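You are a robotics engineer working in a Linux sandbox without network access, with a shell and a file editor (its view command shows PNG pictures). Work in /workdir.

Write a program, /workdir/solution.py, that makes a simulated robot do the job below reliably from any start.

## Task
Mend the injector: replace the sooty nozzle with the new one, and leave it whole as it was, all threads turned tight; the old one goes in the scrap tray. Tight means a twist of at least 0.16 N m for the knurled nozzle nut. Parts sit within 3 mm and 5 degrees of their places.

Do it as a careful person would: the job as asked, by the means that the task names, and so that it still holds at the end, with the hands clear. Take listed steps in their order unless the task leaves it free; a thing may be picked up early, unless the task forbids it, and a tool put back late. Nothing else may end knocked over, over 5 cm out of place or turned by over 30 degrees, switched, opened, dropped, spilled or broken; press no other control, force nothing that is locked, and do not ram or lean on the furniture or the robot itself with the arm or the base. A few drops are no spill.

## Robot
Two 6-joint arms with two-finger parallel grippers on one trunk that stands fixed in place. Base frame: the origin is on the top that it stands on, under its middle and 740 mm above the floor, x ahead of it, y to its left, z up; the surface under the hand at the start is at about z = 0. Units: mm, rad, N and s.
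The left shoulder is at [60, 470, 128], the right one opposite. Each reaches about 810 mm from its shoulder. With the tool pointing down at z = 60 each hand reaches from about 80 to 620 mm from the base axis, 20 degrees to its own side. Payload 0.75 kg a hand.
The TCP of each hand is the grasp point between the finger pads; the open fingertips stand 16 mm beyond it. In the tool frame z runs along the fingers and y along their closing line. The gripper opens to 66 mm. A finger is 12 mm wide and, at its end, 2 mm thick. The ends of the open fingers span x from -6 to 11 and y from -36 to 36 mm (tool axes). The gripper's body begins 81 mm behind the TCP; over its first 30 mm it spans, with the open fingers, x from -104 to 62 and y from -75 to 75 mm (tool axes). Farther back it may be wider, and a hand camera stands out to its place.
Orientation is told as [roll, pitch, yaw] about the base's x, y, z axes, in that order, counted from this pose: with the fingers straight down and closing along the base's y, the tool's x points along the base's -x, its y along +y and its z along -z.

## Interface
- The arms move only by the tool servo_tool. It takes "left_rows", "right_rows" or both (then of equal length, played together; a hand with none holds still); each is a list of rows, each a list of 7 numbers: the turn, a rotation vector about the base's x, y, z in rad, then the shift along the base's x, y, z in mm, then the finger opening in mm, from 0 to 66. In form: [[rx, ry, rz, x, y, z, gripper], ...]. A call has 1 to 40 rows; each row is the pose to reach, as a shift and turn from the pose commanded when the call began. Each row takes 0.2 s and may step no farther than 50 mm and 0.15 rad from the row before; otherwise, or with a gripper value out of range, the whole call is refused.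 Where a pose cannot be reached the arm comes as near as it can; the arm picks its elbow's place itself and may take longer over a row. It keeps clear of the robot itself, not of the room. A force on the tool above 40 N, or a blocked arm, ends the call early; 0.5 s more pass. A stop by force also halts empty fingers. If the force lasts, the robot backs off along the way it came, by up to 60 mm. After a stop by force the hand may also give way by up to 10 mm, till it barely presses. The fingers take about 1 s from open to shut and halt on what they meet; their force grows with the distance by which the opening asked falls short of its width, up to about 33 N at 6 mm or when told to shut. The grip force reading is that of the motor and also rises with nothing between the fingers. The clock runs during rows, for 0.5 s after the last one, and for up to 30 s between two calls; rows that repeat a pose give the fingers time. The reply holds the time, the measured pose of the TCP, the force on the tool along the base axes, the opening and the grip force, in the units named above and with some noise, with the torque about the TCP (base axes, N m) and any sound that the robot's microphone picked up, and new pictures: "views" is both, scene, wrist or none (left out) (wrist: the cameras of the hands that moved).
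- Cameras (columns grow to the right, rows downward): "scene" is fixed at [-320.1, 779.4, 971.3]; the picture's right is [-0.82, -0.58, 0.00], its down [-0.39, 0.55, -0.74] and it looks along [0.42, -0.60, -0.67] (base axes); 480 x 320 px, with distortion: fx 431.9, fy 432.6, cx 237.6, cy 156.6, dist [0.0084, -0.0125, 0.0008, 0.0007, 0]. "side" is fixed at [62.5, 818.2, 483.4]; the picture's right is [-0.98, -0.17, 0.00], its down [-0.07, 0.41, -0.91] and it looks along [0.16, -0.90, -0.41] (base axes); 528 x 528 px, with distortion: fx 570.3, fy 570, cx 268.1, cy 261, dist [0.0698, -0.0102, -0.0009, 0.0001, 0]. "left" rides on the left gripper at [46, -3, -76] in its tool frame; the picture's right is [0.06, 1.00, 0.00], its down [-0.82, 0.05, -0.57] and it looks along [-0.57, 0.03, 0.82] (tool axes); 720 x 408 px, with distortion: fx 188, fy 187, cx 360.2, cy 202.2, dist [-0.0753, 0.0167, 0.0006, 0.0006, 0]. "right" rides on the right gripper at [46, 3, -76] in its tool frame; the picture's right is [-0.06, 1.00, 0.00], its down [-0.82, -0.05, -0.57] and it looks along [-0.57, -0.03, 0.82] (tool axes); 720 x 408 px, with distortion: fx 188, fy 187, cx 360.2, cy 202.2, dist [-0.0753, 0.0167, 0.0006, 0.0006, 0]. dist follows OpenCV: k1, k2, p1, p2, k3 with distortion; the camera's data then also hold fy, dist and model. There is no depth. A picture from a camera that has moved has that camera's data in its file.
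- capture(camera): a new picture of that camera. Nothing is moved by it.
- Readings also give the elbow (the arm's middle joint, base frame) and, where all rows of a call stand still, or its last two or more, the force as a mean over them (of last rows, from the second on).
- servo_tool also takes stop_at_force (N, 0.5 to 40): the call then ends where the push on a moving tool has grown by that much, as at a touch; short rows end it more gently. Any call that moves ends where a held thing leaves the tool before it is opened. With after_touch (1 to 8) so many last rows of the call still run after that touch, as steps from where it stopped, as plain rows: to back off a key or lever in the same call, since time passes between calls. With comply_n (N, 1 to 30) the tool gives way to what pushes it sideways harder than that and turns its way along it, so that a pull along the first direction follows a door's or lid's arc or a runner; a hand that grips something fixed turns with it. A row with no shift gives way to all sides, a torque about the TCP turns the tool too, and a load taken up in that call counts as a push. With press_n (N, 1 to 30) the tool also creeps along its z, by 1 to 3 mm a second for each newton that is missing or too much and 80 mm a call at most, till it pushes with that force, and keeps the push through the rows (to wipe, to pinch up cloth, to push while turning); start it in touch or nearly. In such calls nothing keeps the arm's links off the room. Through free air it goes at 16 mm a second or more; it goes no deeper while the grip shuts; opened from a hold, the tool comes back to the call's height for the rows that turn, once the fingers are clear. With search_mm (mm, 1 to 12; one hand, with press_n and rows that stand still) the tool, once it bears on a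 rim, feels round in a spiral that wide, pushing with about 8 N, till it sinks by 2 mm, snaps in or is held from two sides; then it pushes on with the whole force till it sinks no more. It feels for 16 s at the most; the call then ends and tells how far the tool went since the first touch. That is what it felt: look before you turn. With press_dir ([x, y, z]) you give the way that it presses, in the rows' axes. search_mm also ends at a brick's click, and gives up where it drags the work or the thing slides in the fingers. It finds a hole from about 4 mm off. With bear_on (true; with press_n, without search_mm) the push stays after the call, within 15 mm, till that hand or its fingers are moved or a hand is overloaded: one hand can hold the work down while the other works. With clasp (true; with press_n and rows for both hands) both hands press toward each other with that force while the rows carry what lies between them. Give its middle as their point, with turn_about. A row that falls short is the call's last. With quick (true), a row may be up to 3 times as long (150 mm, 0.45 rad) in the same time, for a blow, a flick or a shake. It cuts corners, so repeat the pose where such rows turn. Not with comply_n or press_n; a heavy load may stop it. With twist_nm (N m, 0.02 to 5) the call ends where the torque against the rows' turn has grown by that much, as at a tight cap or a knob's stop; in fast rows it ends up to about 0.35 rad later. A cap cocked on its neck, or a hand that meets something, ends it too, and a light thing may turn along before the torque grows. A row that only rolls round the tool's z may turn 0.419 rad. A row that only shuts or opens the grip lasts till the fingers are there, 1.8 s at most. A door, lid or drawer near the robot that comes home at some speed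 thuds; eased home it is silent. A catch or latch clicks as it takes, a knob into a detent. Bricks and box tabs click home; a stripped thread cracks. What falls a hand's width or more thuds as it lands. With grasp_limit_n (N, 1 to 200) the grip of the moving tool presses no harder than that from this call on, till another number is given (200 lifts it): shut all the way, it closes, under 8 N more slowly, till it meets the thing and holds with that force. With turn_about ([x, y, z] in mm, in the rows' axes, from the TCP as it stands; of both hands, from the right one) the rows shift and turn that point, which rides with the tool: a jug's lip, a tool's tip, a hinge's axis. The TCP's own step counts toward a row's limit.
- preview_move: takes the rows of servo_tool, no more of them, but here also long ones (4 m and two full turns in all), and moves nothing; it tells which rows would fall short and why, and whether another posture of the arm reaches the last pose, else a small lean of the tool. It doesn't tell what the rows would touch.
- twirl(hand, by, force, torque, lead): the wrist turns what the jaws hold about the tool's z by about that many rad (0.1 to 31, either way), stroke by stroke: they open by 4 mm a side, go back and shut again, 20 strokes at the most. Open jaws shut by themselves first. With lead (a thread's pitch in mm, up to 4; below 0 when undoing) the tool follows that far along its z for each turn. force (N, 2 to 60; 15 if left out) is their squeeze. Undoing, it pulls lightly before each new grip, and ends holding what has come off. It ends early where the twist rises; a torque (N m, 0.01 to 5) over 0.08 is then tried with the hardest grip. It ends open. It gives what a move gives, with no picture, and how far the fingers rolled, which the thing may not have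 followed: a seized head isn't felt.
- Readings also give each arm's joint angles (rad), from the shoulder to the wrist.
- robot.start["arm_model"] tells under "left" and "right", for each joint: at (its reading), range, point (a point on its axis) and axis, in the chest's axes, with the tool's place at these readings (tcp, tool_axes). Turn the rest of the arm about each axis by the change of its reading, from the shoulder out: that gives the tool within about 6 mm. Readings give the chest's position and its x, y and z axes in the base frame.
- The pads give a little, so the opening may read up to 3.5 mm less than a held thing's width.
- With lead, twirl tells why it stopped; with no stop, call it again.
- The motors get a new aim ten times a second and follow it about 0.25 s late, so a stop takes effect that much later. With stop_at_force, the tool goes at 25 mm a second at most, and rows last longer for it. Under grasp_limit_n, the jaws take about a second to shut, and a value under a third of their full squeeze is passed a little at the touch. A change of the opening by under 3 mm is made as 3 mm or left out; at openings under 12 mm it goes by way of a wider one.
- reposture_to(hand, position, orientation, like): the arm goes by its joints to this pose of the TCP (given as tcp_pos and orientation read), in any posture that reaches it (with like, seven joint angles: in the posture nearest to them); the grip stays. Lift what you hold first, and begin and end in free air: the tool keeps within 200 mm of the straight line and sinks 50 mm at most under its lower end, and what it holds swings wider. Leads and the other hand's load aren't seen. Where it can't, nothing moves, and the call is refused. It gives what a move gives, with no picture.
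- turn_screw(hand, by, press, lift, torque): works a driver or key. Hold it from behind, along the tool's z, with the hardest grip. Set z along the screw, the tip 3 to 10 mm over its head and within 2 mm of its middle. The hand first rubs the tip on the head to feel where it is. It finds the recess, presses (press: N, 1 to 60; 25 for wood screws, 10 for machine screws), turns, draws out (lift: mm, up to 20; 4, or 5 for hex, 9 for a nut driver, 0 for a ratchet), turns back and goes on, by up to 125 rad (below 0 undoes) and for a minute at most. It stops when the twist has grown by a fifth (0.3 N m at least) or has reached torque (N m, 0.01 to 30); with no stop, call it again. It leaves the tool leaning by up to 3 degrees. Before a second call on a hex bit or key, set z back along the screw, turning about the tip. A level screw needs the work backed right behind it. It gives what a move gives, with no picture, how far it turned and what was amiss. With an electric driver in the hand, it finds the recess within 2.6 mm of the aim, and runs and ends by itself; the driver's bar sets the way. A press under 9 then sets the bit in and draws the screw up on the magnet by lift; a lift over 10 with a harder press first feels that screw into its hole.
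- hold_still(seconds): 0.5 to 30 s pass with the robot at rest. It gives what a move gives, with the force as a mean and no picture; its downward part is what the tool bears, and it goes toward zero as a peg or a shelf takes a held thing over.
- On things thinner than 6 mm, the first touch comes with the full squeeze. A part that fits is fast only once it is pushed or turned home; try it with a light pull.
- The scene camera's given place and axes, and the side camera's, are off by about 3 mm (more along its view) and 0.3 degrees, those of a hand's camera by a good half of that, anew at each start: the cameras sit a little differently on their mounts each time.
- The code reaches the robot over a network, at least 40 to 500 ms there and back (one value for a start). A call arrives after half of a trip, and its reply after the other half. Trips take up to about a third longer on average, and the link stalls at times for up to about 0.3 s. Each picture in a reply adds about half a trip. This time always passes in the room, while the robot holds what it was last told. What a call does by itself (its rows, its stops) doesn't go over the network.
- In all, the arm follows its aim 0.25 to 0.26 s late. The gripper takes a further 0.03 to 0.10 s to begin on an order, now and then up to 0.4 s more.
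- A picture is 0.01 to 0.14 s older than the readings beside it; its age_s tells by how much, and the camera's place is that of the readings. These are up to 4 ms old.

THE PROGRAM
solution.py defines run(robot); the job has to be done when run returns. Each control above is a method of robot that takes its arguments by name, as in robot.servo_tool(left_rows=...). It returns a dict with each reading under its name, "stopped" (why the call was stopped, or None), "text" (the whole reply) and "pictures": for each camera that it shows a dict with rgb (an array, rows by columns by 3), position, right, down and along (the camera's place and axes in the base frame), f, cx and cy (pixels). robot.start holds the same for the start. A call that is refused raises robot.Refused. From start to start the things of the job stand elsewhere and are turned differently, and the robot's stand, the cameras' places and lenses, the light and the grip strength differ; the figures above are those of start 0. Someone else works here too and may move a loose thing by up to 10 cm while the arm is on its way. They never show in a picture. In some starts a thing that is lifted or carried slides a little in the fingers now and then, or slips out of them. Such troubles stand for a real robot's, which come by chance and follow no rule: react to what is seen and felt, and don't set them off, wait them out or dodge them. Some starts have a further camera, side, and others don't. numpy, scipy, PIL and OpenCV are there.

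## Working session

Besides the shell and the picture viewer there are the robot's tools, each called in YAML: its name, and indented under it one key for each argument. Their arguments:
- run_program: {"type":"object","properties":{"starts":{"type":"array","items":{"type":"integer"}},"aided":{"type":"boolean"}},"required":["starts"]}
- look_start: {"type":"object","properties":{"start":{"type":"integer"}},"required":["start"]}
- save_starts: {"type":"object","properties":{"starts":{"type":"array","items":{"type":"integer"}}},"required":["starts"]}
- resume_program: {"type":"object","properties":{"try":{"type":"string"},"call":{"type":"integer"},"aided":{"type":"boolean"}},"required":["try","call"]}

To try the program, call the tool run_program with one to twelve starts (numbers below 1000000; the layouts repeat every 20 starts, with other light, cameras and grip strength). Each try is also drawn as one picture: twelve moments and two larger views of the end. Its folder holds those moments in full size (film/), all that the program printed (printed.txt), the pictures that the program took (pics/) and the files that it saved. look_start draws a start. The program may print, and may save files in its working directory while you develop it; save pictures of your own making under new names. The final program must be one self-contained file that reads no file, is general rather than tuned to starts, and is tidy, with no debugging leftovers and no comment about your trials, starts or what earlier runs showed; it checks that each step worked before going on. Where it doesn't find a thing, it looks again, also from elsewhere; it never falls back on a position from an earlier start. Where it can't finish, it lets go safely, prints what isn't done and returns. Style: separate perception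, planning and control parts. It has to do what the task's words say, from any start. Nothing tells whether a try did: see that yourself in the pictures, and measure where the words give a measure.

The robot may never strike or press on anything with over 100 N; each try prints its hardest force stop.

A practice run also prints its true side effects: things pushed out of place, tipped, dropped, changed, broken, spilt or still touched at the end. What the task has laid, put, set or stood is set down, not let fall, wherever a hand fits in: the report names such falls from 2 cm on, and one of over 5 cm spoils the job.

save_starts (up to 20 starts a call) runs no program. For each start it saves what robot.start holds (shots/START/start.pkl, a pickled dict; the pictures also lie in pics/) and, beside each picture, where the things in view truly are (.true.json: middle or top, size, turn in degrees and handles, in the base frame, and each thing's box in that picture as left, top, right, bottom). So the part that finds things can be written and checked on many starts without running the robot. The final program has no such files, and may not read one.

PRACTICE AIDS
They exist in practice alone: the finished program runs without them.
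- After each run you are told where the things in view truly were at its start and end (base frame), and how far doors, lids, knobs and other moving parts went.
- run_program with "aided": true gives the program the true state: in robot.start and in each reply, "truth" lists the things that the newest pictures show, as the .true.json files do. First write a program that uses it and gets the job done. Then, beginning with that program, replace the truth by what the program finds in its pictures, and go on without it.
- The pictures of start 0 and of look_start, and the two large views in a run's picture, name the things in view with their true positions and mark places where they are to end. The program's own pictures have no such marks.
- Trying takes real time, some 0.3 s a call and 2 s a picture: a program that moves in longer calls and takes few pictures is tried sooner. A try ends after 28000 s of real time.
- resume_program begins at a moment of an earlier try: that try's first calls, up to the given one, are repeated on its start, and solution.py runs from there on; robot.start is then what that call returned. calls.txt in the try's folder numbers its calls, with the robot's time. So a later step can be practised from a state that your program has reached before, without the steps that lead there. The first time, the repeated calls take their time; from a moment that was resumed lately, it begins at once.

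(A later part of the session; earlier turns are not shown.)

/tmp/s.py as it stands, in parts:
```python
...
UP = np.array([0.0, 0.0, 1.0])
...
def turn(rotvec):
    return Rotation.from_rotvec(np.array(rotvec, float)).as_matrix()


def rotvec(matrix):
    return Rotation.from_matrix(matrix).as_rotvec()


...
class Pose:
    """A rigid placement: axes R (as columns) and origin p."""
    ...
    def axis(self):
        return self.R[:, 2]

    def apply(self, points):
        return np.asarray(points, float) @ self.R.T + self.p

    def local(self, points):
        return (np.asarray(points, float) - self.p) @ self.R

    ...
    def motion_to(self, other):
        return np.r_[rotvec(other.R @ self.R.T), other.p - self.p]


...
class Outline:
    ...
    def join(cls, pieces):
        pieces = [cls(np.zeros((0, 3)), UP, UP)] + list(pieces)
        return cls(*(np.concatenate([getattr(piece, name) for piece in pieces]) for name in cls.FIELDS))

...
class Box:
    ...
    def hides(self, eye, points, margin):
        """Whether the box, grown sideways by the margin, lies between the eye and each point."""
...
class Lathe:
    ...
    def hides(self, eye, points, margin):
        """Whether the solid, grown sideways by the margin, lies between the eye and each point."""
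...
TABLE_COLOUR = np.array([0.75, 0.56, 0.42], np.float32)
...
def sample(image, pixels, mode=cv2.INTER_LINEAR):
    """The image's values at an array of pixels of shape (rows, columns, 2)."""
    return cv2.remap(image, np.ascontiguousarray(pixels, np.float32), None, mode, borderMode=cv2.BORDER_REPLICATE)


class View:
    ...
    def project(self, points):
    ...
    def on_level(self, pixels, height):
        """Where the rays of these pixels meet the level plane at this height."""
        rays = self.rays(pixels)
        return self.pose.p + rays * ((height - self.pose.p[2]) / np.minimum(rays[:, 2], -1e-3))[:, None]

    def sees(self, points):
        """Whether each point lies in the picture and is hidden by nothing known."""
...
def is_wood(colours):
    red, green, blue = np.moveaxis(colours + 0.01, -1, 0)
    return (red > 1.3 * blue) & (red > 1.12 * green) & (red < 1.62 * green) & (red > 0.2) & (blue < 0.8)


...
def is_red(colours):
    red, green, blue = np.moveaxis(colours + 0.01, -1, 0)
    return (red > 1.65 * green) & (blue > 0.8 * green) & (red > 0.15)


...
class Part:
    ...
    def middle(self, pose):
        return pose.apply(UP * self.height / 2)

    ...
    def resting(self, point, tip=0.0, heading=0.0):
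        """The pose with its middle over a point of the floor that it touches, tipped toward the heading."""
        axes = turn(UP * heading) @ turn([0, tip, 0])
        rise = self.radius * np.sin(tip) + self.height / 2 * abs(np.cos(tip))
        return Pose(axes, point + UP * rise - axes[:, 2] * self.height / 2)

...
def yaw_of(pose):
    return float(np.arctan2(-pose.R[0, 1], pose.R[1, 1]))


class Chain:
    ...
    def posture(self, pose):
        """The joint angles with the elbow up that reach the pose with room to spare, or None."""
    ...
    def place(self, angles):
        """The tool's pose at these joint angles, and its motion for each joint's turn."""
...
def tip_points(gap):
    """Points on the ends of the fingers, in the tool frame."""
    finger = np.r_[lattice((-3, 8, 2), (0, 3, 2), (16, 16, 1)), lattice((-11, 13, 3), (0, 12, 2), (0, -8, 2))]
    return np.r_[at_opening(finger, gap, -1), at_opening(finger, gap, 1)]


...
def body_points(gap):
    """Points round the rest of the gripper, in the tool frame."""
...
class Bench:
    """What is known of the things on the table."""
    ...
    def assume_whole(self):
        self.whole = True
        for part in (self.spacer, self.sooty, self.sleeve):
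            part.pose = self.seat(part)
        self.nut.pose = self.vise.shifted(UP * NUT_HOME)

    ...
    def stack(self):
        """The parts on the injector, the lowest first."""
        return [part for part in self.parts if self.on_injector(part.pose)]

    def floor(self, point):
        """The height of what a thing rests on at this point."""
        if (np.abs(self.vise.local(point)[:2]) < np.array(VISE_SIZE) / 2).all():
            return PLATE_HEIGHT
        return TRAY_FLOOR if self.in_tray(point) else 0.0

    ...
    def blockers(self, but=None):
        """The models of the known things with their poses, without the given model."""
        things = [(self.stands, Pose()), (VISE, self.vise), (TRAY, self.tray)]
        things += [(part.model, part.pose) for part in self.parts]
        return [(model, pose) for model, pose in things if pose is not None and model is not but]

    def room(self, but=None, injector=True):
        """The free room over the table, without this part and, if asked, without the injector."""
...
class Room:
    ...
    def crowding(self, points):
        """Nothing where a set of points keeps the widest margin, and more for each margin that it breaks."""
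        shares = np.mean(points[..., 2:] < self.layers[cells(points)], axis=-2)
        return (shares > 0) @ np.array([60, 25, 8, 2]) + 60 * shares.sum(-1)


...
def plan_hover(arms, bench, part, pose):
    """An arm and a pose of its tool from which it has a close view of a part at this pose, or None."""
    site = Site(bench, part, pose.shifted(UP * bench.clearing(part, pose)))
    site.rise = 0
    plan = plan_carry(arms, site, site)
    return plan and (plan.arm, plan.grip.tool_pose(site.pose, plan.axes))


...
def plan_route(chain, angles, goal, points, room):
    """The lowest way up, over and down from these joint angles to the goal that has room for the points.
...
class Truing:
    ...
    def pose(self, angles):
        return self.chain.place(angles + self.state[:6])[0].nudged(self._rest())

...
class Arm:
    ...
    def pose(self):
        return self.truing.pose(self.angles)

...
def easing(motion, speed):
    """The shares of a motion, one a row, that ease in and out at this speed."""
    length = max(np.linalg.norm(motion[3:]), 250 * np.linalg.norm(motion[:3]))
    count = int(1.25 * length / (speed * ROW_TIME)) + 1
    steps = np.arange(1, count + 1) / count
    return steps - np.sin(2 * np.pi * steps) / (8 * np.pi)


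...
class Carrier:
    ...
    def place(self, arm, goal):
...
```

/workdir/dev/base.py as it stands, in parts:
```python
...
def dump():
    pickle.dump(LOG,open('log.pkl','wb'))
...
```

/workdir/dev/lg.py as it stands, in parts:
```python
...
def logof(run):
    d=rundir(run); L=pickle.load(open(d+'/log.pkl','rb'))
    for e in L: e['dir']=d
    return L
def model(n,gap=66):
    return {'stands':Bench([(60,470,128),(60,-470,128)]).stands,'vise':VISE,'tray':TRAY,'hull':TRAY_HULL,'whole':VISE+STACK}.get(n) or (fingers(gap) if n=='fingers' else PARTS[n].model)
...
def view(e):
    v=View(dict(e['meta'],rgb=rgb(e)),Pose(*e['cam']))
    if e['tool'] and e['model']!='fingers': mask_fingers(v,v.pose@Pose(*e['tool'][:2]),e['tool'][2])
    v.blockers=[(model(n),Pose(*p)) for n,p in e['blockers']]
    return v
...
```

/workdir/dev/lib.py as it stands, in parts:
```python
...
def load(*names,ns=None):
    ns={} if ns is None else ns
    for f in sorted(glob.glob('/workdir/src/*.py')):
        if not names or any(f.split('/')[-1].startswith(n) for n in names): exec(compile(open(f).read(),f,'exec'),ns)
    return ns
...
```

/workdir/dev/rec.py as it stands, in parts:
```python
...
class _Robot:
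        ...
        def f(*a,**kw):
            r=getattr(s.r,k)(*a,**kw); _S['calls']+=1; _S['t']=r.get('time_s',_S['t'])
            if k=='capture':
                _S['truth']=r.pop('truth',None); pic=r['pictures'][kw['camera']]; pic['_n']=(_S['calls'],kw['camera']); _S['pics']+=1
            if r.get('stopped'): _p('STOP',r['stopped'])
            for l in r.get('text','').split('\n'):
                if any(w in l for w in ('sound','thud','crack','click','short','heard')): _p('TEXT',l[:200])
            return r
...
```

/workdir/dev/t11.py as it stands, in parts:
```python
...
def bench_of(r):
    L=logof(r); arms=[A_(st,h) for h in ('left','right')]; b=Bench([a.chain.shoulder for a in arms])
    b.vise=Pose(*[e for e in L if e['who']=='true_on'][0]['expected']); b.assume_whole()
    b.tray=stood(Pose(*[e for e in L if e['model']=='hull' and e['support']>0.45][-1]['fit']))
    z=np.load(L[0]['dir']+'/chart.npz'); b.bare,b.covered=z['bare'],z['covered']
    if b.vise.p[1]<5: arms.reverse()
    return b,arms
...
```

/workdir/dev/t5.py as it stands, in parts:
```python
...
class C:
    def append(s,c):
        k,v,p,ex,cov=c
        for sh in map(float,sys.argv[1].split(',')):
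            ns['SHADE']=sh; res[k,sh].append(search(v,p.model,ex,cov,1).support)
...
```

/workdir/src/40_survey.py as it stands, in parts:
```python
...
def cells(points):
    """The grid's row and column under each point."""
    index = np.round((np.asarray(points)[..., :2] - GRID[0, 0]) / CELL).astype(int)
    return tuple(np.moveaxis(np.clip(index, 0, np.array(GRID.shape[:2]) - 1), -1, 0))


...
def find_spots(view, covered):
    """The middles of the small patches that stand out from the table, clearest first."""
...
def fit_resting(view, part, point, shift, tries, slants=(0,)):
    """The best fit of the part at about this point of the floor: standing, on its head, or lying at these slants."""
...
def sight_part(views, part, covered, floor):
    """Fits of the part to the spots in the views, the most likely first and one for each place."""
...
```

View /workdir/v/a.png

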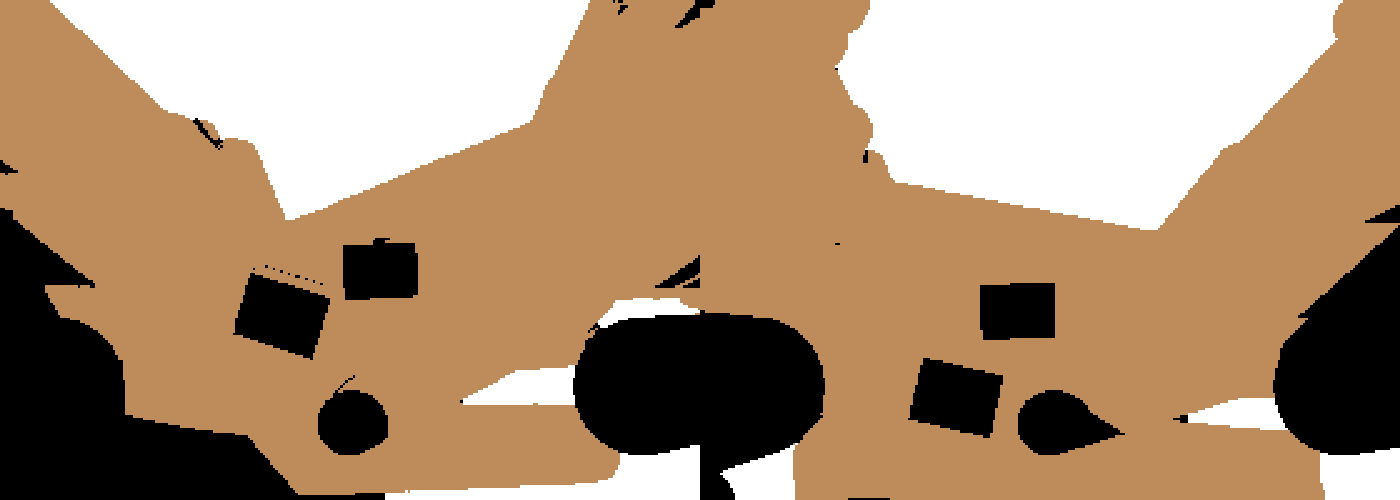

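View /workdir/runs/029_start208/film.png

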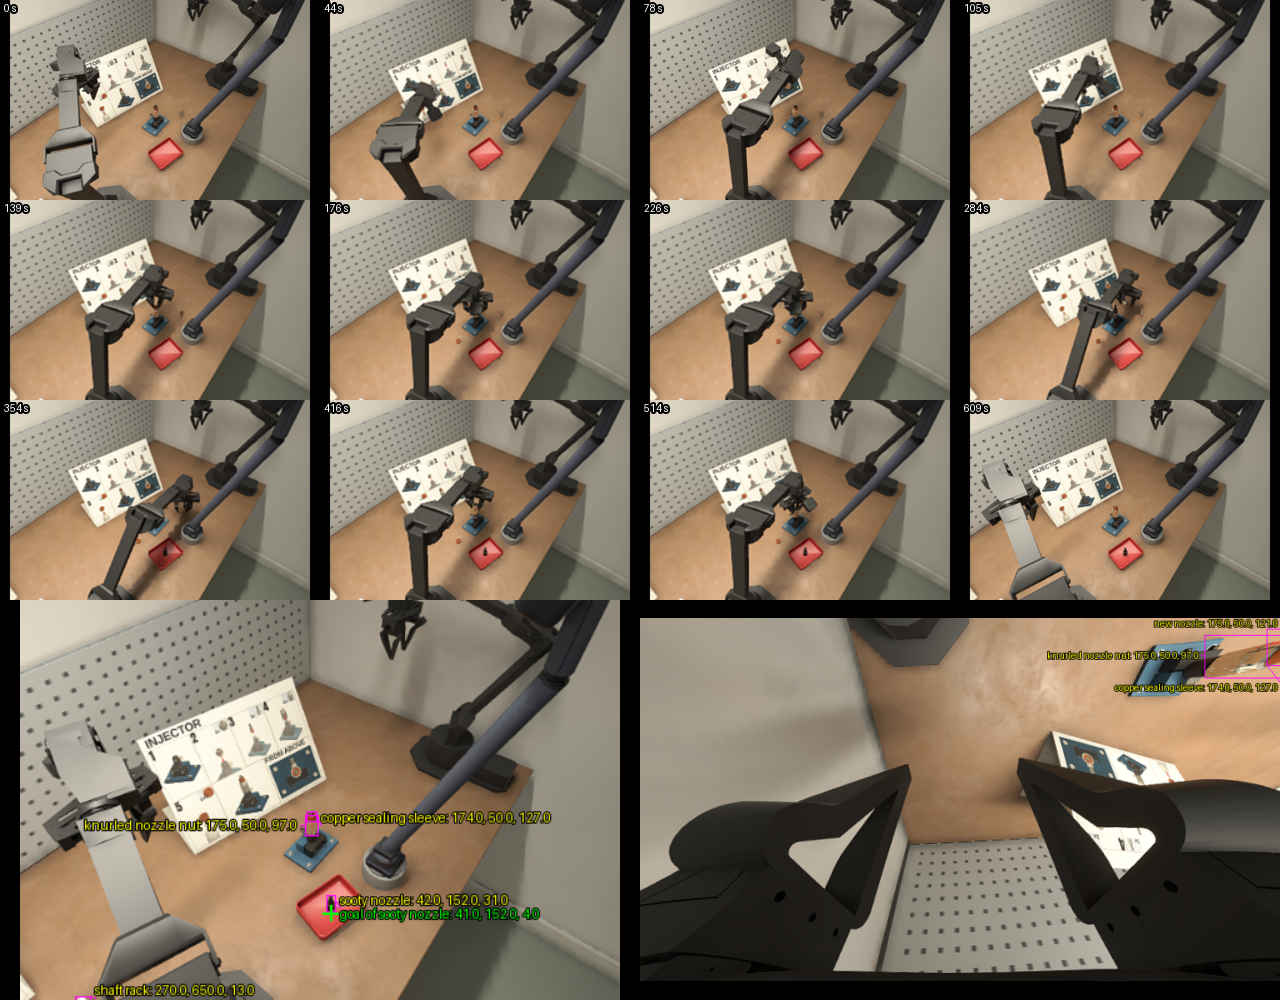

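```bash
cd /workdir; grep -c "> hover new" runs/02[179]_*/trace.txt | tr '\n' ' '; cd dev; cat > t16.py <<'E'
# ranking of the first search for the new nozzle
from lg import *
import multiprocessing as mp
def setup(r):
    L=logof(r); d=L[0]['dir']; B=Bench([(60,470,128),(60,-470,128)]); c=np.load(d+'/chart.npz'); B.covered=c['covered']; B.bare=c['bare']
    k=[i for i,e in enumerate(L) if e['who']=='identify'][0]
    es={}
    for e in L[:k]:
        if e['who']=='fit_resting' or e['who']=='true_on' and e['n'][0]>6: es[e['n']]=e
    first=max(i for i,e in enumerate(L[:k]) if e['who']=='true_on'); es.pop(L[first]['n'])
    b=dict([e for e in es.values() if e['who']=='fit_resting'][0]['blockers']); B.vise=Pose(*b['vise']); B.tray=Pose(*b['tray']); B.assume_whole()
    views=[view(e) for n,e in sorted(es.items()) if n[0]<=13]
    for v in views: v.blockers=B.blockers()
    T=[Pose(*e['fit']) for e in L if e['who']=='identify' and e['model']=='new nozzle' and e['support']>0.48 and e['fit'][0][2,2]>0.9]
    return B,views,T[0].p
def one(r):
    B,views,T=setup(r); q=B.new
    fits=sight_part(views,q,B.covered,B.floor)
    return r+' '+' | '.join(('*' if np.linalg.norm((q.middle(f.pose)-T)[:2])<25 else '')+'%.2f%s %s'%(f.support,'' if f.pose.axis[2]>.7 else 'L',q.middle(f.pose)[:2].round()) for f in fits[:5])
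if __name__=='__main__':
    runs=[d.split('/')[-2] for p in sys.argv[1:] for d in sorted(glob.glob('/workdir/runs/%s*/log.pkl'%p))]
    with mp.Pool(2) as P:
        for s in P.imap(one,runs): print(s,flush=True)
E
time python3 t16.py 027 029
```

```text
runs/021_start44/trace.txt:2 runs/021_start45/trace.txt:1 runs/021_start46/trace.txt:1 runs/021_start47/trace.txt:1 runs/021_start48/trace.txt:1 runs/021_start49/trace.txt:1 runs/021_start50/trace.txt:1 runs/021_start51/trace.txt:1 runs/027_start120/trace.txt:1 runs/027_start121/trace.txt:1 runs/027_start122/trace.txt:1 runs/027_start123/trace.txt:1 runs/027_start125/trace.txt:1 runs/027_start126/trace.txt:1 runs/027_start128/trace.txt:2 runs/027_start129/trace.txt:2 runs/029_start200/trace.txt:3 runs/029_start201/trace.txt:1 runs/029_start202/trace.txt:1 runs/029_start203/trace.txt:3 runs/029_start204/trace.txt:1 runs/029_start205/trace.txt:3 runs/029_start206/trace.txt:1 runs/029_start207/trace.txt:1 runs/029_start208/trace.txt:7 runs/029_start209/trace.txt:1 027_start120 *0.74 [324. -32.] | 0.68L [485.  72.] | 0.58L [470. -17.] | 0.55L [148. 255.] | 0.60L [243. 210.]
027_start121 *0.75 [203.   5.] | 0.57L [466.  98.] | 0.52L [442.  79.] | 0.49L [292. 243.] | 0.57L [240. 161.]
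027_start122 *0.65 [313. -71.] | 0.73L [126. 124.] | 0.64L [ 378. -177.] | 0.63L [458. 312.] | 0.58L [274. -13.]
027_start123 0.60L [456. 207.] | *0.58L [155. -88.] | 0.51L [154.  39.] | 0.57L [ 446. -152.] | 0.48L [ 431. -108.]
027_start125 0.57L [160.  48.] | *0.60L [ 141. -120.] | 0.49L [392.  62.] | *0.61L [ 118. -109.] | 0.57L [109. 129.]
027_start126 *0.71 [ 341. -105.] | 0.54L [424.  12.] | 0.54L [ 169. -312.] | 0.53L [ 53. 207.] | 0.48L [437. -87.]
027_start128 0.59L [403. 197.] | 0.64L [362. 121.] | 0.73L [ 468. -288.] | 0.60L [ 54. 122.] | *0.72L [124. -92.]
027_start129 *0.85 [358.   4.] | 0.64L [314. 161.] | 0.55L [  33. -362.] | 0.51L [271. 165.] | 0.51L [444. 123.]
029_start200 0.59L [192. 167.] | 0.69L [ 450. -141.] | *0.55 [324. -32.] | 0.51L [494. 113.] | 0.49L [244. 216.]
029_start201 *0.69 [200.   3.] | 0.52L [186. 239.] | 0.60L [443. 101.] | 0.44L [266. 283.] | 0.58L [  59. -213.]
029_start202 *0.81 [310. -73.] | *0.77L [320. -87.] | 0.66L [166.  78.] | 0.57L [217. 163.] | 0.76L [ 410. -317.]multiprocessing.pool.RemoteTraceback: 
"""
Traceback (most recent call last):
  File "/workdir/dev/t16.py", line 17, in one
    B,views,T=setup(r); q=B.new
              ~~~~~^^^
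  File "/workdir/dev/t16.py", line 15, in setup
    return B,views,T[0].p
                   ~^^^
IndexError: list index out of range
"""

The above exception was the direct cause of the following exception:

Traceback (most recent call last):
  File "/workdir/dev/t16.py", line 23, in <module>
    for s in P.imap(one,runs): print(s,flush=True)
             ~~~~~~^^^^^^^^^^
IndexError: list index out of range

real	1m59.427s
user	3m56.372s
sys	0m0.826s
```

```bash
cd /workdir; grep -E "identify|< find " runs/029_start203/trace.txt runs/029_start208/trace.txt | sed 's/  */ /g' | cut -c1-220; cd dev; python3 - <<'E'
from lg import *
L=logof('029_start203')
k=[i for i,e in enumerate(L) if e['who']=='identify']
print(k)
for i in range(k[-1]-11,k[-1]+1): e=L[i]; print(i,e['who'],'%.2f'%e['support'],e['count'],e['fit'][1],e['fit'][0][:,2],e['expected'][1])
E
python3 lg.py 029_start203 $(grep identify ../runs/029_start203/trace.txt | tail -1 | grep -o "#[0-9]*" | tr -d '#' | sed 's/.*/f&/') 1
```

```text
runs/029_start203/trace.txt: 59 c24 #267 identify new nozzle sup 0.39 n 93 d [-0.3 -0.1 1.1] [ 0.7 -0.5 0. ] foot [151.5 169.6 39.6] err [-11.6 229.8 -2.1] tilt 123.0/0
runs/029_start203/trace.txt: 72 c28 #279 identify new nozzle sup 0.35 n 96 d [-0.2 -0. 0. ] [ 0. -0. -0.] foot [ 476.2 -284.2 9.6] err [ 348.3 -190.2 -17.4] tilt 90.0/0
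runs/029_start203/trace.txt: 87 c32 #291 identify new nozzle sup 0.55 n 129 d [0. 0. 0.1] [-0. -0. -0.] foot [382.8 -30.1 9.8] err [238.4 22.7 -17.2] tilt 90.0/0
runs/029_start203/trace.txt: 87 c32 < find 19 calls None (array([382.8, -30.1, 9.8]), array([ 0.2, -1. , 0. ]), [132.0, -80.0, 27.0])
runs/029_start208/trace.txt: 46 c16 #272 identify new nozzle sup 0.46 n 129 d [ 0.5 1.7 -0.4] [0. 0. 2.4] foot [441.6 174. 9.4] err [306.6 255.9 -17.6] tilt 90.0/0
runs/029_start208/trace.txt: 62 c21 #300 identify new nozzle sup 0.46 n 65 d [0.1 0.1 0.1] [ 0. -0. -0.1] foot [ 84.6 139. 13.8] err [-30.2 187.3 -13.2] tilt 90.0/0
runs/029_start208/trace.txt: 92 c35 #570 identify new nozzle sup 0.41 n 74 d [0.1 0.3 0. ] [ 0. -0. -0.1] foot [ 94.2 189.5 13.9] err [-20.6 237.8 -13.1] tilt 90.0/0
runs/029_start208/trace.txt: 109 c40 #582 identify new nozzle sup 0.49 n 129 d [ 0. 0.3 -0.2] [ 0. -0. -0.1] foot [349. 26.9 9.3] err [249.2 126.9 -17.7] tilt 90.0/0
runs/029_start208/trace.txt: 115 c44 #594 identify new nozzle sup 0.50 n 127 d [-0.3 -1.9 -0.1] [-0. 0. -0.] foot [329.4 -81.5 9.7] err [216.4 -33.6 -17.3] tilt 90.0/0
runs/029_start208/trace.txt: 123 c46 #606 identify new nozzle sup 0.59 n 141 d [ 0.1 0. -0.2] [ 0.2 -0.2 0. ] foot [114.2 -76.8 -0.3] err [ 5.1 -2.2 -0.3] tilt 0.3/0
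runs/029_start208/trace.txt: 123 c46 < find 24 calls None (array([114.1, -76.9, -0.3]), array([ 0., -0., 1.]), [105.0, -75.0, 27.0])
[267, 279, 291]
280 true_mount 0.93 150 [-0.   -0.01 -0.01] [0. 0. 1.] [0. 0. 0.]
281 true_on 0.89 94 [244.19 -50.16  -1.65] [-0.01  0.    1.  ] [243.46 -49.04   0.  ]
282 fit_resting 0.36 125 [401.6  -78.29  -0.04] [-0. -0.  1.] [395.2  -69.69   0.  ]
283 fit_resting 0.39 137 [370.64 -80.1    9.17] [ 0.93  0.37 -0.  ] [370.77 -79.48   9.5 ]
284 fit_resting 0.50 137 [406.78 -96.15   9.7 ] [-0.2   0.98  0.  ] [385.38 -94.1    9.5 ]
285 fit_resting 0.50 131 [ 408.94 -104.44    9.66] [-0.21  0.98  0.  ] [406.04 -94.1    9.5 ]
286 fit_resting 0.43 129 [425.79 -97.45   9.6 ] [-0.7   0.71  0.  ] [420.66 -79.48   9.5 ]
287 fit_resting 0.47 129 [438.75 -39.43   9.96] [-0.77 -0.64 -0.  ] [420.66 -58.82   9.5 ]
288 fit_resting 0.38 129 [406.2  -33.94   9.15] [-0.23 -0.97  0.  ] [406.04 -44.21   9.5 ]
289 fit_resting 0.55 129 [382.84 -30.06   9.66] [ 0.23 -0.97  0.  ] [385.38 -44.21   9.5 ]
290 fit_resting 0.44 127 [389.21 -65.71   9.75] [ 0.68 -0.73  0.  ] [370.77 -58.82   9.5 ]
291 identify 0.55 129 [382.85 -30.06   9.81] [ 0.22 -0.97  0.  ] [382.84 -30.06   9.66]
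```

View /workdir/v/a.png

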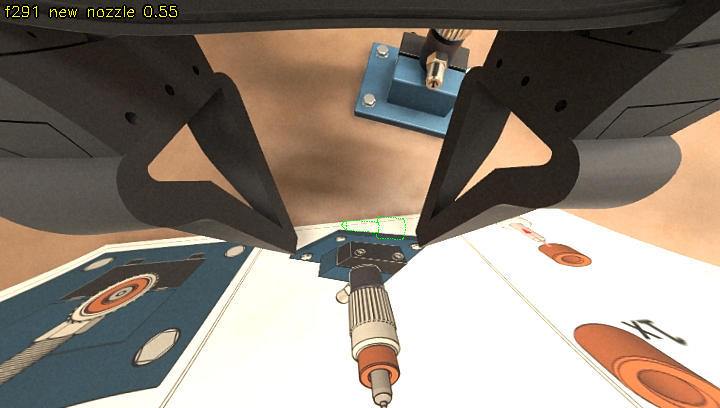

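```bash
cd /workdir/dev; cat > t16.py <<'E'
# all recorded searches: cache spots' fits with their measures
from lg import *
import multiprocessing as mp
NAMES={'sooty nozzle':'sooty nozzle','new nozzle':'new nozzle','nut':'knurled nozzle nut','sleeve':'copper sealing sleeve','spacer':'nozzle spacer'}
def searches(r):
    L=logof(r); d=L[0]['dir']; c=np.load(d+'/chart.npz'); i=0; seen=set()
    t0=[t for e in L if e['truth'] for t in e['truth'] if t['name']==NAMES['nut']][0]['centre']
    while i<len(L):
        j=i
        while j<len(L) and L[j]['who']=='fit_resting': j+=1
        es={e['n']:e for e in L[i:j]}
        if len(es)>1:
            B=Bench([(60,470,128),(60,-470,128)]); B.covered=c['covered']; B.bare=c['bare']; e=L[i]
            b=dict(e['blockers']); B.vise=Pose(*b['vise']); B.tray=Pose(*b['tray'])
            for q in B.parts:
                if q.name in b: q.pose=Pose(*b[q.name])
            q=[q for q in B.parts if q.name==e['model']][0]
            T=[t for x in L[j:j+60]+L[max(0,i-12):i][::-1] if x['truth'] for t in x['truth'] if t['name']==NAMES[q.name]]
            if T:
                T=T[0]; p=np.array(T['centre']); flat=B.vise.R@turn([0,0,np.pi*round(rotvec(B.vise.R)[2]/np.pi)])
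                p=B.vise.p*[1,1,0]+flat@(p-np.array(t0)*[1,1,0]); key=(q.name,*(p/30).round())
                if key not in seen and -5<p[2]<35:
                    seen.add(key); views=[view(x) for n,x in sorted(es.items())]
                    for v in views: v.blockers=B.blockers()
                    yield i,B,q,views,p,T['tilt']
        i=max(j,i+1)
def measures(view,part,pose):
    eye, rims = view.pose.p, view.project(pose.apply(part.rims()))
    pixels = np.stack(np.meshgrid(*np.linspace(rims.min(0) - 8, rims.max(0) + 8, 60).T), -1)
    colours = sample(view.image, pixels).reshape(-1, 3)
    rays = view.rays(pixels) * (np.linalg.norm(part.middle(pose) - eye) - part.radius)
    inside, near = (part.model.hides(pose.local(eye), pose.local(eye + 3 * rays), margin) for margin in (-0.5, 2))
    seen = view.sees(eye + rays); floor=view.sees(view.on_level(pixels,0))
    own, around = colours[seen & inside], colours[seen & ~near]
    if len(own)==0 or len(around)==0: return 0,0,1,1
    shade = np.clip(np.median(around[:, 0]) / TABLE_COLOUR[0], 0.45, 1.1)
    bad=~(is_wood(colours)|is_red(colours))&floor&~near
    return len(own)/inside.sum(),part.colour(own/shade).mean(),bad.sum()/(seen&~near).sum(),is_red(own).mean()
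def one(r):
    out=[]
    for i,B,q,views,p,tilt in searches(r):
        cands=[]
        for vi,v in enumerate(views):
            for k,m in enumerate(find_spots(v,B.covered)[:6]):
                level=B.floor(v.on_level(m,q.radius)[0]); point=v.on_level(m,level+q.radius)[0]-UP*q.radius
                for f in (fit_resting(v,q,point,5,1,()),fit_resting(v,q,point,5,1)):
                    cands.append(dict(view=vi,cam=v.n[1],k=k,point=point,mid=q.middle(f.pose),up=abs(f.pose.axis[2])>.7,sup=f.support,n=f.count,m=measures(v,q,f.pose),cov=B.covered[cells(q.middle(f.pose))],dist=np.linalg.norm(v.pose.p-point)))
        out.append((r,i,q.name,p,tilt,cands))
    return out
if __name__=='__main__':
    runs=[d.split('/')[-2] for p in sys.argv[1:] for d in sorted(glob.glob('/workdir/runs/%s*/log.pkl'%p))]
    with mp.Pool(2) as P: R=sum(P.map(one,runs,1),[])
    pickle.dump(R,open('/tmp/t16.pkl','wb')); print(len(R))
E
export OMP_NUM_THREADS=1; time python3 t16.py 027 028 029
```

```text
multiprocessing.pool.RemoteTraceback: 
"""
Traceback (most recent call last):
  File "/workdir/dev/t16.py", line 47, in one
    cands.append(dict(view=vi,cam=v.n[1],k=k,point=point,mid=q.middle(f.pose),up=abs(f.pose.axis[2])>.7,sup=f.support,n=f.count,m=measures(v,q,f.pose),cov=B.covered[cells(q.middle(f.pose))],dist=np.linalg.norm(v.pose.p-point)))
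                                  ^^^
AttributeError: 'View' object has no attribute 'n'
"""

The above exception was the direct cause of the following exception:

Traceback (most recent call last):
  File "/workdir/dev/t16.py", line 52, in <module>
    with mp.Pool(2) as P: R=sum(P.map(one,runs,1),[])
                                ~~~~~^^^^^^^^^^^^
AttributeError: 'View' object has no attribute 'n'

real	0m6.834s
user	0m12.999s
sys	0m0.307s
```

```bash
cd /workdir/dev; sed -i 's/cam=v.n\[1\]/cam=v.rgb.shape[1]/' t16.py; export OMP_NUM_THREADS=1; time python3 t16.py 027 028 029; cat > /tmp/p.py <<'E'
import pickle,numpy as np
np.set_printoptions(precision=2,suppress=True,linewidth=200)
R=pickle.load(open('/tmp/t16.pkl','rb'))
for r,i,n,p,tilt,C in R:
    if n!='new nozzle' or tilt>10: continue
    t=[c for c in C[::2] if np.linalg.norm((c['mid']-p)[:2])<20]
    print(r[-9:],' '.join('v%d/%d k%d %.2f[%.1f %.1f %.2f]'%(c['view'],c['cam'],c['k'],c['sup'],*c['m'][:3]) for c in t))
E
python3 /tmp/p.py
```

```text
39
_start120 v1/720 k1 0.65[1.0 0.8 0.00] v2/720 k1 0.74[1.0 0.8 0.00] v4/480 k0 0.62[1.0 0.9 0.00]
_start121 v0/720 k0 0.39[1.0 1.0 0.00] v1/720 k0 0.53[1.0 1.0 0.00] v4/480 k3 0.45[1.0 1.0 0.00] v5/528 k1 0.75[1.0 0.9 0.00]
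_start122 v0/720 k1 0.55[1.0 1.0 0.10] v1/720 k1 0.50[1.0 0.9 0.13] v2/720 k0 0.65[1.0 0.9 0.00] v3/720 k1 0.65[1.0 0.9 0.00]
_start123 v0/720 k1 0.49[0.7 1.0 0.00] v1/720 k4 0.45[1.0 1.0 0.00]
_start125 v0/720 k2 0.40[0.8 1.0 0.00] v1/720 k0 0.45[1.0 1.0 0.00] v4/480 k3 0.54[1.0 1.0 0.00]
_start126 v1/720 k4 0.63[1.0 1.0 0.00] v2/720 k0 0.61[1.0 1.0 0.00] v3/720 k1 0.17[0.4 1.0 0.00] v5/528 k1 0.71[1.0 1.0 0.00]
_start128 v0/720 k0 0.65[1.0 1.0 0.00] v1/720 k5 0.57[0.5 1.0 0.00] v4/480 k4 0.58[1.0 1.0 0.00]
_start129 v0/720 k1 0.56[1.0 1.0 0.24] v1/720 k0 0.54[0.9 0.9 0.33] v2/720 k2 0.53[1.0 1.0 0.07] v4/480 k2 0.69[1.0 0.7 0.36] v5/528 k3 0.85[1.0 0.9 0.45]
8_start64 v0/720 k0 0.61[1.0 0.9 0.00] v1/720 k1 0.56[1.0 0.9 0.00]
8_start65 v0/720 k2 0.40[0.9 1.0 0.00] v1/720 k0 0.52[1.0 1.0 0.00]
8_start66 v0/720 k1 0.63[1.0 0.9 0.00] v1/720 k2 0.68[1.0 1.0 0.00] v2/720 k0 0.71[1.0 1.0 0.00] v3/720 k0 0.74[0.7 1.0 0.00] v5/528 k3 0.61[0.7 1.0 0.01]
8_start67 v0/720 k0 0.38[1.0 1.0 0.00] v1/720 k0 0.52[1.0 1.0 0.00] v4/480 k2 0.63[1.0 0.8 0.00] v5/528 k3 0.75[1.0 1.0 0.00]
_start200 v1/720 k3 0.50[1.0 0.8 0.00] v2/720 k1 0.55[1.0 0.7 0.00]
_start201 v0/720 k0 0.40[1.0 1.0 0.00] v1/720 k3 0.61[1.0 1.0 0.00] v4/480 k2 0.58[1.0 1.0 0.00] v5/528 k1 0.69[1.0 1.0 0.00]
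_start202 v0/720 k2 0.53[1.0 0.9 0.10] v1/720 k1 0.47[1.0 1.0 0.12] v2/720 k0 0.56[1.0 1.0 0.00] v3/720 k0 0.67[1.0 0.9 0.00] v4/480 k4 0.50[1.0 1.0 0.09] v5/528 k2 0.81[1.0 0.7 0.33]
_start203 v0/720 k2 0.45[0.6 1.0 0.00] v1/720 k5 0.49[1.0 1.0 0.00] v4/480 k1 0.50[0.9 1.0 0.00]
_start204 v0/720 k0 0.65[1.0 0.9 0.00] v1/720 k1 0.59[1.0 0.9 0.00]
_start205 v0/720 k2 0.46[1.0 1.0 0.00] v1/720 k1 0.49[1.0 1.0 0.00]
_start206 v1/720 k4 0.62[1.0 0.9 0.00] v2/720 k0 0.63[1.0 1.0 0.00] v3/720 k2 0.59[0.3 1.0 0.00]
_start207 v0/720 k1 0.36[1.0 1.0 0.00] v1/720 k0 0.47[1.0 1.0 0.00] v4/480 k2 0.41[1.0 0.6 0.00] v5/528 k4 0.77[1.0 1.0 0.00]
_start208 v0/720 k0 0.61[1.0 0.9 0.00] v5/528 k5 0.82[1.0 0.9 0.00]
_start209 v0/720 k1 0.46[1.0 1.0 0.26] v1/720 k2 0.42[0.7 1.0 0.43] v3/720 k3 0.22[0.5 1.0 0.14] v4/480 k2 0.65[1.0 0.8 0.21]
real	3m56.436s
user	7m46.501s
sys	0m1.312s
```

```bash
cat > /tmp/p.py <<'E'
import pickle,numpy as np,itertools
np.set_printoptions(precision=2,suppress=True,linewidth=200)
R=pickle.load(open('/tmp/t16.pkl','rb'))
def rank(C,p,K=6,bonus=0.15,badw=1.0,red=0.3,base=0.25,col=0.17,rad=25):
    F=[]
    for u,a in zip(C[::2],C[1::2]):
        if u['k']>=K: continue
        def sc(c):
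            vis,colr,bad,rd=c['m']
            if c['n']<25 or vis<0.5 or colr<col or rd>red: return -1
            return c['sup']+bonus*c['up']-badw*bad-base
        c=max((u,a),key=sc)
        if sc(c)>0: F.append((sc(c),c))
    F.sort(key=lambda x:-x[0]); P=[]
    for s,c in F:
        near=[q for q in P if np.linalg.norm(q[0][1]['mid']-c['mid'])<rad]
        near[0].append((s,c)) if near else P.append([(s,c)])
    S=lambda q:sum({c['view']:s for s,c in q[::-1]}.values())
    P.sort(key=lambda q:-S(q))
    k=[i for i,q in enumerate(P) if np.linalg.norm((q[0][1]['mid']-p)[:2])<22]
    if not k: return 9,0,max([S(q) for q in P]+[0]),99
    return k[0],S(P[k[0]]),max([S(q) for i,q in enumerate(P) if i not in k]+[0]),np.linalg.norm((P[k[0]][0][1]['mid']-p)[:2])
for kw in (dict(bonus=0,badw=0,red=1,col=0,K=5),dict(),dict(bonus=0),dict(bonus=.25),dict(badw=.5),dict(badw=2),dict(red=.15),dict(base=.35),dict(rad=15),dict(K=5)):
    print(kw,''.join(str(rank(C,p,**kw)[0]) for r,i,n,p,tilt,C in R))
for r,i,n,p,tilt,C in R: print(r[-9:],i,n,tilt,p.round(),np.array(rank(C,p)))
E
python3 /tmp/p.py
```

```text
{'bonus': 0, 'badw': 0, 'red': 1, 'col': 0, 'K': 5} 000000030000000100901000000010030020040
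{} 000000000000000100909000000000000000001
{'bonus': 0} 000000000000000100909000000000000000001
{'bonus': 0.25} 000000000000000100909000100000000000000
{'badw': 0.5} 000000000000000100909000000000000000000
{'badw': 2} 000000000000000100909000100000000000003
{'red': 0.15} 000000000000000100909000000000000000000
{'base': 0.35} 000000000000000100909000000000000000001
{'rad': 15} 000000000000000000909000000000000000000
{'K': 5} 000000000000000100909000100000000000001
_start120 28 new nozzle 0 [323. -33.  27.] [0.   1.71 0.29 0.45]
_start121 27 new nozzle 0 [203.   2.  27.] [0.   1.72 0.19 3.18]
_start122 28 new nozzle 0 [313. -69.  27.] [0.   1.8  0.27 1.91]
_start122 343 sleeve 0 [356.  60.   6.] [0.   2.26 0.31 2.68]
_start123 28 new nozzle 0 [153. -85.  27.] [0.   0.73 0.43 0.16]
_start125 24 new nozzle 0 [ 138. -107.   27.] [0.   1.09 0.02 5.28]
_start126 26 new nozzle 0 [ 338. -106.   27.] [0.   1.65 0.2  2.84]
_start128 27 new nozzle 0 [115. -76.  27.] [0.   1.03 0.32 0.09]
_start128 298 nut 0 [254. 162.  24.] [0.   2.38 0.17 0.3 ]
_start129 26 new nozzle 0 [361.   1.  27.] [0.   1.22 0.12 0.06]
_start129 296 nut 0 [179.  15.  24.] [0.   2.17 0.16 1.33]
8_start64 24 new nozzle 0 [ 139. -190.   27.] [0.   0.97 0.16 0.61]
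8_start64 317 nut 90 [153. -69.  15.] [0.   1.54 0.24 1.75]
8_start64 657 sooty nozzle 90 [240. 151.  10.] [0.   1.39 0.17 2.3 ]
8_start64 953 new nozzle 90 [ 188. -185.   10.] [0.   1.95 0.1  0.86]
8_start64 1916 new nozzle 80 [ 236. -160.   14.] [1.   0.55 0.81 0.38]
8_start65 28 new nozzle 0 [ 137. -107.   27.] [0.   0.72 0.11 2.48]
8_start65 270 nut 90 [ 237. -193.   14.] [0.   1.42 0.18 9.95]
8_start65 537 sooty nozzle 90 [ 230. -163.   19.] [ 9.    0.    0.04 99.  ]
8_start66 27 new nozzle 0 [ 344. -106.   27.] [0.   2.86 0.16 0.15]
8_start66 298 sleeve 90 [ 475. -202.   10.] [ 9.    0.    0.23 99.  ]
8_start66 553 nut 90 [365. 167.  15.] [0.   0.83 0.58 0.71]
8_start66 780 sooty nozzle 90 [131.  48.  10.] [0.   2.71 0.37 0.56]
8_start66 982 sooty nozzle 90 [ 78. 113.  10.] [0.   2.46 0.34 1.16]
8_start66 1215 new nozzle 90 [442. 124.  10.] [0.   1.33 1.26 7.15]
8_start67 25 new nozzle 0 [169. -57.  27.] [0.   1.88 0.36 1.99]
8_start67 309 nut 106 [ 268. -171.   19.] [ 0.    1.05  0.27 12.02]
8_start67 591 sooty nozzle 90 [285.   9.  10.] [0.   1.91 0.43 0.73]
_start200 27 new nozzle 0 [324. -32.  27.] [0.   0.85 0.26 0.24]
_start201 27 new nozzle 0 [202.   2.  27.] [0.   1.88 0.24 2.58]
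_start202 28 new nozzle 0 [312. -69.  27.] [0.   2.42 0.27 2.09]
_start203 25 new nozzle 0 [152. -84.  27.] [0.   1.15 0.34 1.21]
_start204 28 new nozzle 0 [ 140. -189.   27.] [0.   1.04 0.24 0.47]
_start204 338 sleeve 0 [ 144. -132.    6.] [0.   0.57 0.   6.28]
_start205 24 new nozzle 0 [ 137. -107.   27.] [0.   0.75 0.23 2.35]
_start206 28 new nozzle 0 [ 339. -105.   27.] [0.   1.05 0.35 0.76]
_start207 27 new nozzle 0 [169. -58.  27.] [0.   1.68 0.31 1.86]
_start208 27 new nozzle 0 [114. -77.  27.] [0.   1.22 0.25 5.96]
_start209 26 new nozzle 0 [382.   4.  27.] [1.   0.44 0.6  1.15]
```

```bash
cd /workdir; sed -n 18,30p runs/029_start208/calls.txt; ls runs/029_start208/film; grep -B6 -A3 STOP runs/027_start125/trace.txt | sed 's/  */ /g' | cut -c1-200; cd dev; python3 - <<'E'
from lg import *
L=logof('029_start208')
for i in (274,): 
    e=L[i]; T=Pose(*e['cam'])@Pose(*e['tool'][:2]); print(T.p,T.R)
E
```

```text
18 57.7 s servo_tool
19 60.0 s servo_tool
20 62.0 s servo_tool
21 62.1 s capture
22 68.7 s servo_tool
23 70.8 s servo_tool
24 70.9 s capture
25 73.0 s servo_tool
26 73.1 s capture
27 75.6 s servo_tool
28 75.7 s capture
29 77.6 s servo_tool
30 77.7 s capture
00_0s.png
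01_44s.png
02_78s.png
03_105s.png
04_139s.png
05_176s.png
06_226s.png
07_284s.png
08_354s.png
09_416s.png
10_514s.png
11_609s.png
 751 c514 #824 identify sleeve sup 0.03 n 59 d [-0. 0. 0.] [-0. 0. 0.1] foot [ 261.8 -265.6 10.5] err [ 31.9 -162.3 -116.5] tilt 90.0/0
 751 c514 > hover sleeve [ 508.8 -310.2 0. ]
 764 c517 < travel 3 calls None p [ 507.4 -317. 50.3] q6 -1.58 miss [-0.6 -0. 0.6] [0.2 0. 0.3] F [3.6, 0.1, 4.3] gap 66.0
 764 c518 #826 true_on vise sup 0.00 n 0 d [0. 0. 0.] [0. 0. 0.] 
 764 c518 #836 identify sleeve sup 0.43 n 59 d [-0. 0. -0.1] [0. 0. 0.2] foot [ 501.6 -302.1 10.4] err [ 262.6 -196.7 -116.6] tilt 90.0/0
 764 c518 > hover sleeve [ -9.9 -84.9 0. ]
 775 c520 STOP stopped in row 32 (right hand): the force on the tool passed its limit at 43 N (the readings are from after the stop); the commanded pose is now the measured one
 775 c520 !! travel Mishap('the right hand met something')
 775 c520 > recover sleeve
 775 c520 > hover sleeve [235.3 -99.6 121. ]
[ 64.76 118.78  91.08] [[-0.64 -0.77 -0.  ]
 [-0.77  0.64  0.  ]
 [ 0.    0.   -1.  ]]
```

```bash
cd /workdir/dev; cat t11.py | head -30; python3 - <<'E'
from lg import *
import json
for f in sorted(glob.glob('/workdir/runs/029_start208/pics/*.json'))[10:16]: print(f[-22:],json.load(open(f))['position'])
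E
```

```text
from lg import *
import time
class A_:
    def __init__(s,st,h): s.chain=Chain(st,h); s.hand=h
st=pickle.load(open('/workdir/shots/0/start.pkl','rb'))
def bench_of(r):
    L=logof(r); arms=[A_(st,h) for h in ('left','right')]; b=Bench([a.chain.shoulder for a in arms])
    b.vise=Pose(*[e for e in L if e['who']=='true_on'][0]['expected']); b.assume_whole()
    b.tray=stood(Pose(*[e for e in L if e['model']=='hull' and e['support']>0.45][-1]['fit']))
    z=np.load(L[0]['dir']+'/chart.npz'); b.bare,b.covered=z['bare'],z['covered']
    if b.vise.p[1]<5: arms.reverse()
    return b,arms
def free(b,room,q,pose):
    P=pose.apply(np.concatenate([q.rims()*[1,1,k] for k in (0.33,0.66,1)])); P=P[P[:,2]<q.radius+3]
    return (room.layers[...,0][cells(P)]<P[:,2]*0+2).all()
if __name__=='__main__':
  rng=np.random.default_rng(int(sys.argv[1])); tot=0; bad=0
  for r in sys.argv[2:]:
    b,arms=bench_of(r); b.sleeve.pose=plan_aside(arms[0],b,b.sleeve).goal; b.nut.pose=plan_aside(arms[0],b,b.nut).goal; s=r[4:]
    for k in range(8):
        q=[b.nut,b.new,b.sleeve,b.sooty][k%4]; keep=q.pose; q.pose=None; room=b.room()
        while True:
            p=b.vise.p+np.r_[rng.normal(size=2)*110,0]; h=rng.uniform(0,6.3); pose=q.resting(p,np.pi/2,h)
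            if free(b,room,q,pose) and not b.in_tray(p) and p[0]>-40: break
        roll=np.array([-np.sin(h),np.cos(h),0]); hit=''
        for d in range(0,int(rng.uniform(0,160)),2):
            if not free(b,room,q,pose.shifted(roll*2)): hit='*'; break
            pose=pose.shifted(roll*2)
        q.pose=pose; t=time.time()
        floor=b.tray.apply(UP*4); goals=[q.resting(floor)]+q.lying(floor,8) if q is b.sooty else [b.seat(q)]
208/pics/015_side.json [-438.8, 1340.8, 864.3]
208/pics/019_left.json [383.0, 200.9, 168.5]
208/pics/025_left.json [37.2, 85.2, 166.8]
208/pics/029_left.json [120.3, 47.5, 285.5]
208/pics/031_left.json [86.2, 49.7, 306.1]
208/pics/034_left.json [159.3, 46.7, 272.4]
```

```bash
cd /workdir/dev; python3 - <<'E'
from t11 import *
b,arms=bench_of('029_start208'); L=logof('029_start208'); e=L[274]; T=Pose(*e['cam'])@Pose(*e['tool'][:2])
arm,target=plan_hover(arms,b,b.new,b.new.resting(np.array([322.9,-72.8,0])))
print(arm.hand,target.p,target.R)
ch=arm.chain; a=ch.posture(T); print('from',a,'to',ch.posture(target))
pts=np.concatenate([tip_points(66),body_points(66)]); room=b.room()
r=plan_route(ch,a,target,pts,room); print(r[0].p,r[1].p)
a0,a1=ch.posture(r[0]),ch.posture(r[1]); m=r[0].motion_to(r[1]); m[:3]=UP*np.abs(a1-a0).max()
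for k,s in enumerate(easing(m,160)):
    P=ch.place(a0+s*(a1-a0))[0]; q=P.apply(pts); print(k,P.p,'yaw %.2f'%yaw_of(P),a0+s*(a1-a0),room.crowding(q).round())
E
```

```text
left [317.68 -71.88  84.71] [[ 0.93 -0.17  0.34]
 [-0.16 -0.98 -0.06]
 [ 0.34  0.   -0.94]]
from [-1.56  0.08  1.95  0.    1.12  2.43] to [-1.23  0.84  0.77 -0.31  1.36 -2.05]
[ 64.76 118.78  91.08] [317.68 -71.88  84.71]
0 [ 67.81 113.48  91.91] yaw 0.80 [-1.55  0.09  1.93 -0.    1.12  2.35] 3.0
1 [ 70.94 108.19  92.7 ] yaw 0.73 [-1.54  0.1   1.91 -0.01  1.12  2.27] 12.0
2 [ 74.18 102.88  93.47] yaw 0.65 [-1.54  0.12  1.89 -0.01  1.13  2.2 ] 38.0
3 [77.55 97.53 94.21] yaw 0.58 [-1.53  0.13  1.87 -0.02  1.13  2.12] 39.0
4 [81.07 92.1  94.93] yaw 0.50 [-1.53  0.14  1.85 -0.02  1.14  2.03] 40.0
5 [84.77 86.58 95.63] yaw 0.42 [-1.52  0.16  1.82 -0.03  1.14  1.95] 41.0
6 [88.66 80.96 96.31] yaw 0.34 [-1.51  0.17  1.8  -0.04  1.15  1.86] 42.0
7 [92.76 75.21 96.96] yaw 0.25 [-1.51  0.19  1.78 -0.04  1.15  1.77] 102.0
8 [97.1  69.33 97.58] yaw 0.16 [-1.5   0.2   1.75 -0.05  1.16  1.68] 103.0
9 [101.68  63.33  98.17] yaw 0.07 [-1.49  0.22  1.73 -0.06  1.16  1.59] 103.0
10 [106.53  57.21  98.72] yaw -0.02 [-1.49  0.24  1.7  -0.06  1.17  1.49] 104.0
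11 [111.65  50.98  99.23] yaw -0.12 [-1.48  0.25  1.67 -0.07  1.17  1.38] 103.0
12 [117.05  44.67  99.7 ] yaw -0.22 [-1.47  0.27  1.65 -0.08  1.18  1.27] 103.0
13 [122.73  38.29 100.1 ] yaw -0.33 [-1.46  0.29  1.62 -0.09  1.19  1.16] 105.0
14 [128.68  31.87 100.45] yaw -0.44 [-1.45  0.31  1.59 -0.09  1.19  1.05] 108.0
15 [134.9   25.44 100.72] yaw -0.55 [-1.45  0.33  1.56 -0.1   1.2   0.93] 115.0
16 [141.38  19.03 100.92] yaw -0.66 [-1.44  0.35  1.52 -0.11  1.21  0.81] 121.0
17 [148.1   12.69 101.05] yaw -0.77 [-1.43  0.37  1.49 -0.12  1.21  0.69] 122.0
18 [155.04   6.45 101.09] yaw -0.89 [-1.42  0.39  1.46 -0.13  1.22  0.57] 118.0
19 [162.17   0.33 101.05] yaw -1.00 [-1.41  0.41  1.43 -0.14  1.23  0.44] 110.0
20 [169.46  -5.61 100.92] yaw -1.12 [-1.4   0.44  1.39 -0.14  1.23  0.31] 102.0
21 [176.88 -11.36 100.7 ] yaw -1.24 [-1.39  0.46  1.36 -0.15  1.24  0.19] 13.0
22 [184.4  -16.87 100.4 ] yaw -1.36 [-1.38  0.48  1.33 -0.16  1.25  0.06] 12.0
23 [191.98 -22.14 100.03] yaw -1.48 [-1.37  0.5   1.29 -0.17  1.25 -0.07] 12.0
24 [199.58 -27.13  99.57] yaw -1.60 [-1.36  0.52  1.26 -0.18  1.26 -0.19] 12.0
25 [207.16 -31.82  99.05] yaw -1.71 [-1.35  0.54  1.23 -0.19  1.27 -0.32] 11.0
26 [214.68 -36.22  98.46] yaw -1.83 [-1.34  0.57  1.19 -0.2   1.27 -0.44] 11.0
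27 [222.12 -40.31  97.81] yaw -1.94 [-1.34  0.59  1.16 -0.2   1.28 -0.56] 3.0
28 [229.45 -44.09  97.12] yaw -2.06 [-1.33  0.61  1.13 -0.21  1.29 -0.68] 11.0
29 [236.62 -47.56  96.39] yaw -2.16 [-1.32  0.63  1.1  -0.22  1.29 -0.79] 12.0
30 [243.62 -50.73  95.62] yaw -2.27 [-1.31  0.64  1.07 -0.23  1.3  -0.9 ] 12.0
31 [250.44 -53.62  94.82] yaw -2.37 [-1.3   0.66  1.04 -0.24  1.31 -1.01] 11.0
32 [257.05 -56.24  94.01] yaw -2.47 [-1.3   0.68  1.02 -0.24  1.31 -1.11] 2.0
33 [263.46 -58.6   93.18] yaw -2.56 [-1.29  0.7   0.99 -0.25  1.32 -1.21] 2.0
34 [269.64 -60.72  92.35] yaw -2.65 [-1.28  0.71  0.96 -0.26  1.32 -1.31] 0.0
35 [275.62 -62.62  91.5 ] yaw -2.74 [-1.27  0.73  0.94 -0.26  1.33 -1.4 ] 0.0
36 [281.39 -64.31  90.66] yaw -2.82 [-1.27  0.74  0.92 -0.27  1.33 -1.49] 0.0
37 [286.97 -65.82  89.82] yaw -2.90 [-1.26  0.76  0.89 -0.28  1.34 -1.58] 0.0
38 [292.38 -67.16  88.98] yaw -2.98 [-1.25  0.77  0.87 -0.28  1.34 -1.66] 0.0
39 [297.64 -68.36  88.14] yaw -3.05 [-1.25  0.79  0.85 -0.29  1.35 -1.74] 0.0
40 [302.77 -69.41  87.29] yaw -3.12 [-1.24  0.8   0.83 -0.29  1.35 -1.82] 2.0
41 [307.8  -70.34  86.44] yaw 3.10 [-1.24  0.81  0.81 -0.3   1.36 -1.9 ] 3.0
42 [312.76 -71.16  85.58] yaw 3.03 [-1.23  0.83  0.79 -0.3   1.36 -1.98] 3.0
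43 [317.68 -71.88  84.71] yaw 2.97 [-1.23  0.84  0.77 -0.31  1.36 -2.05] 5.0
```

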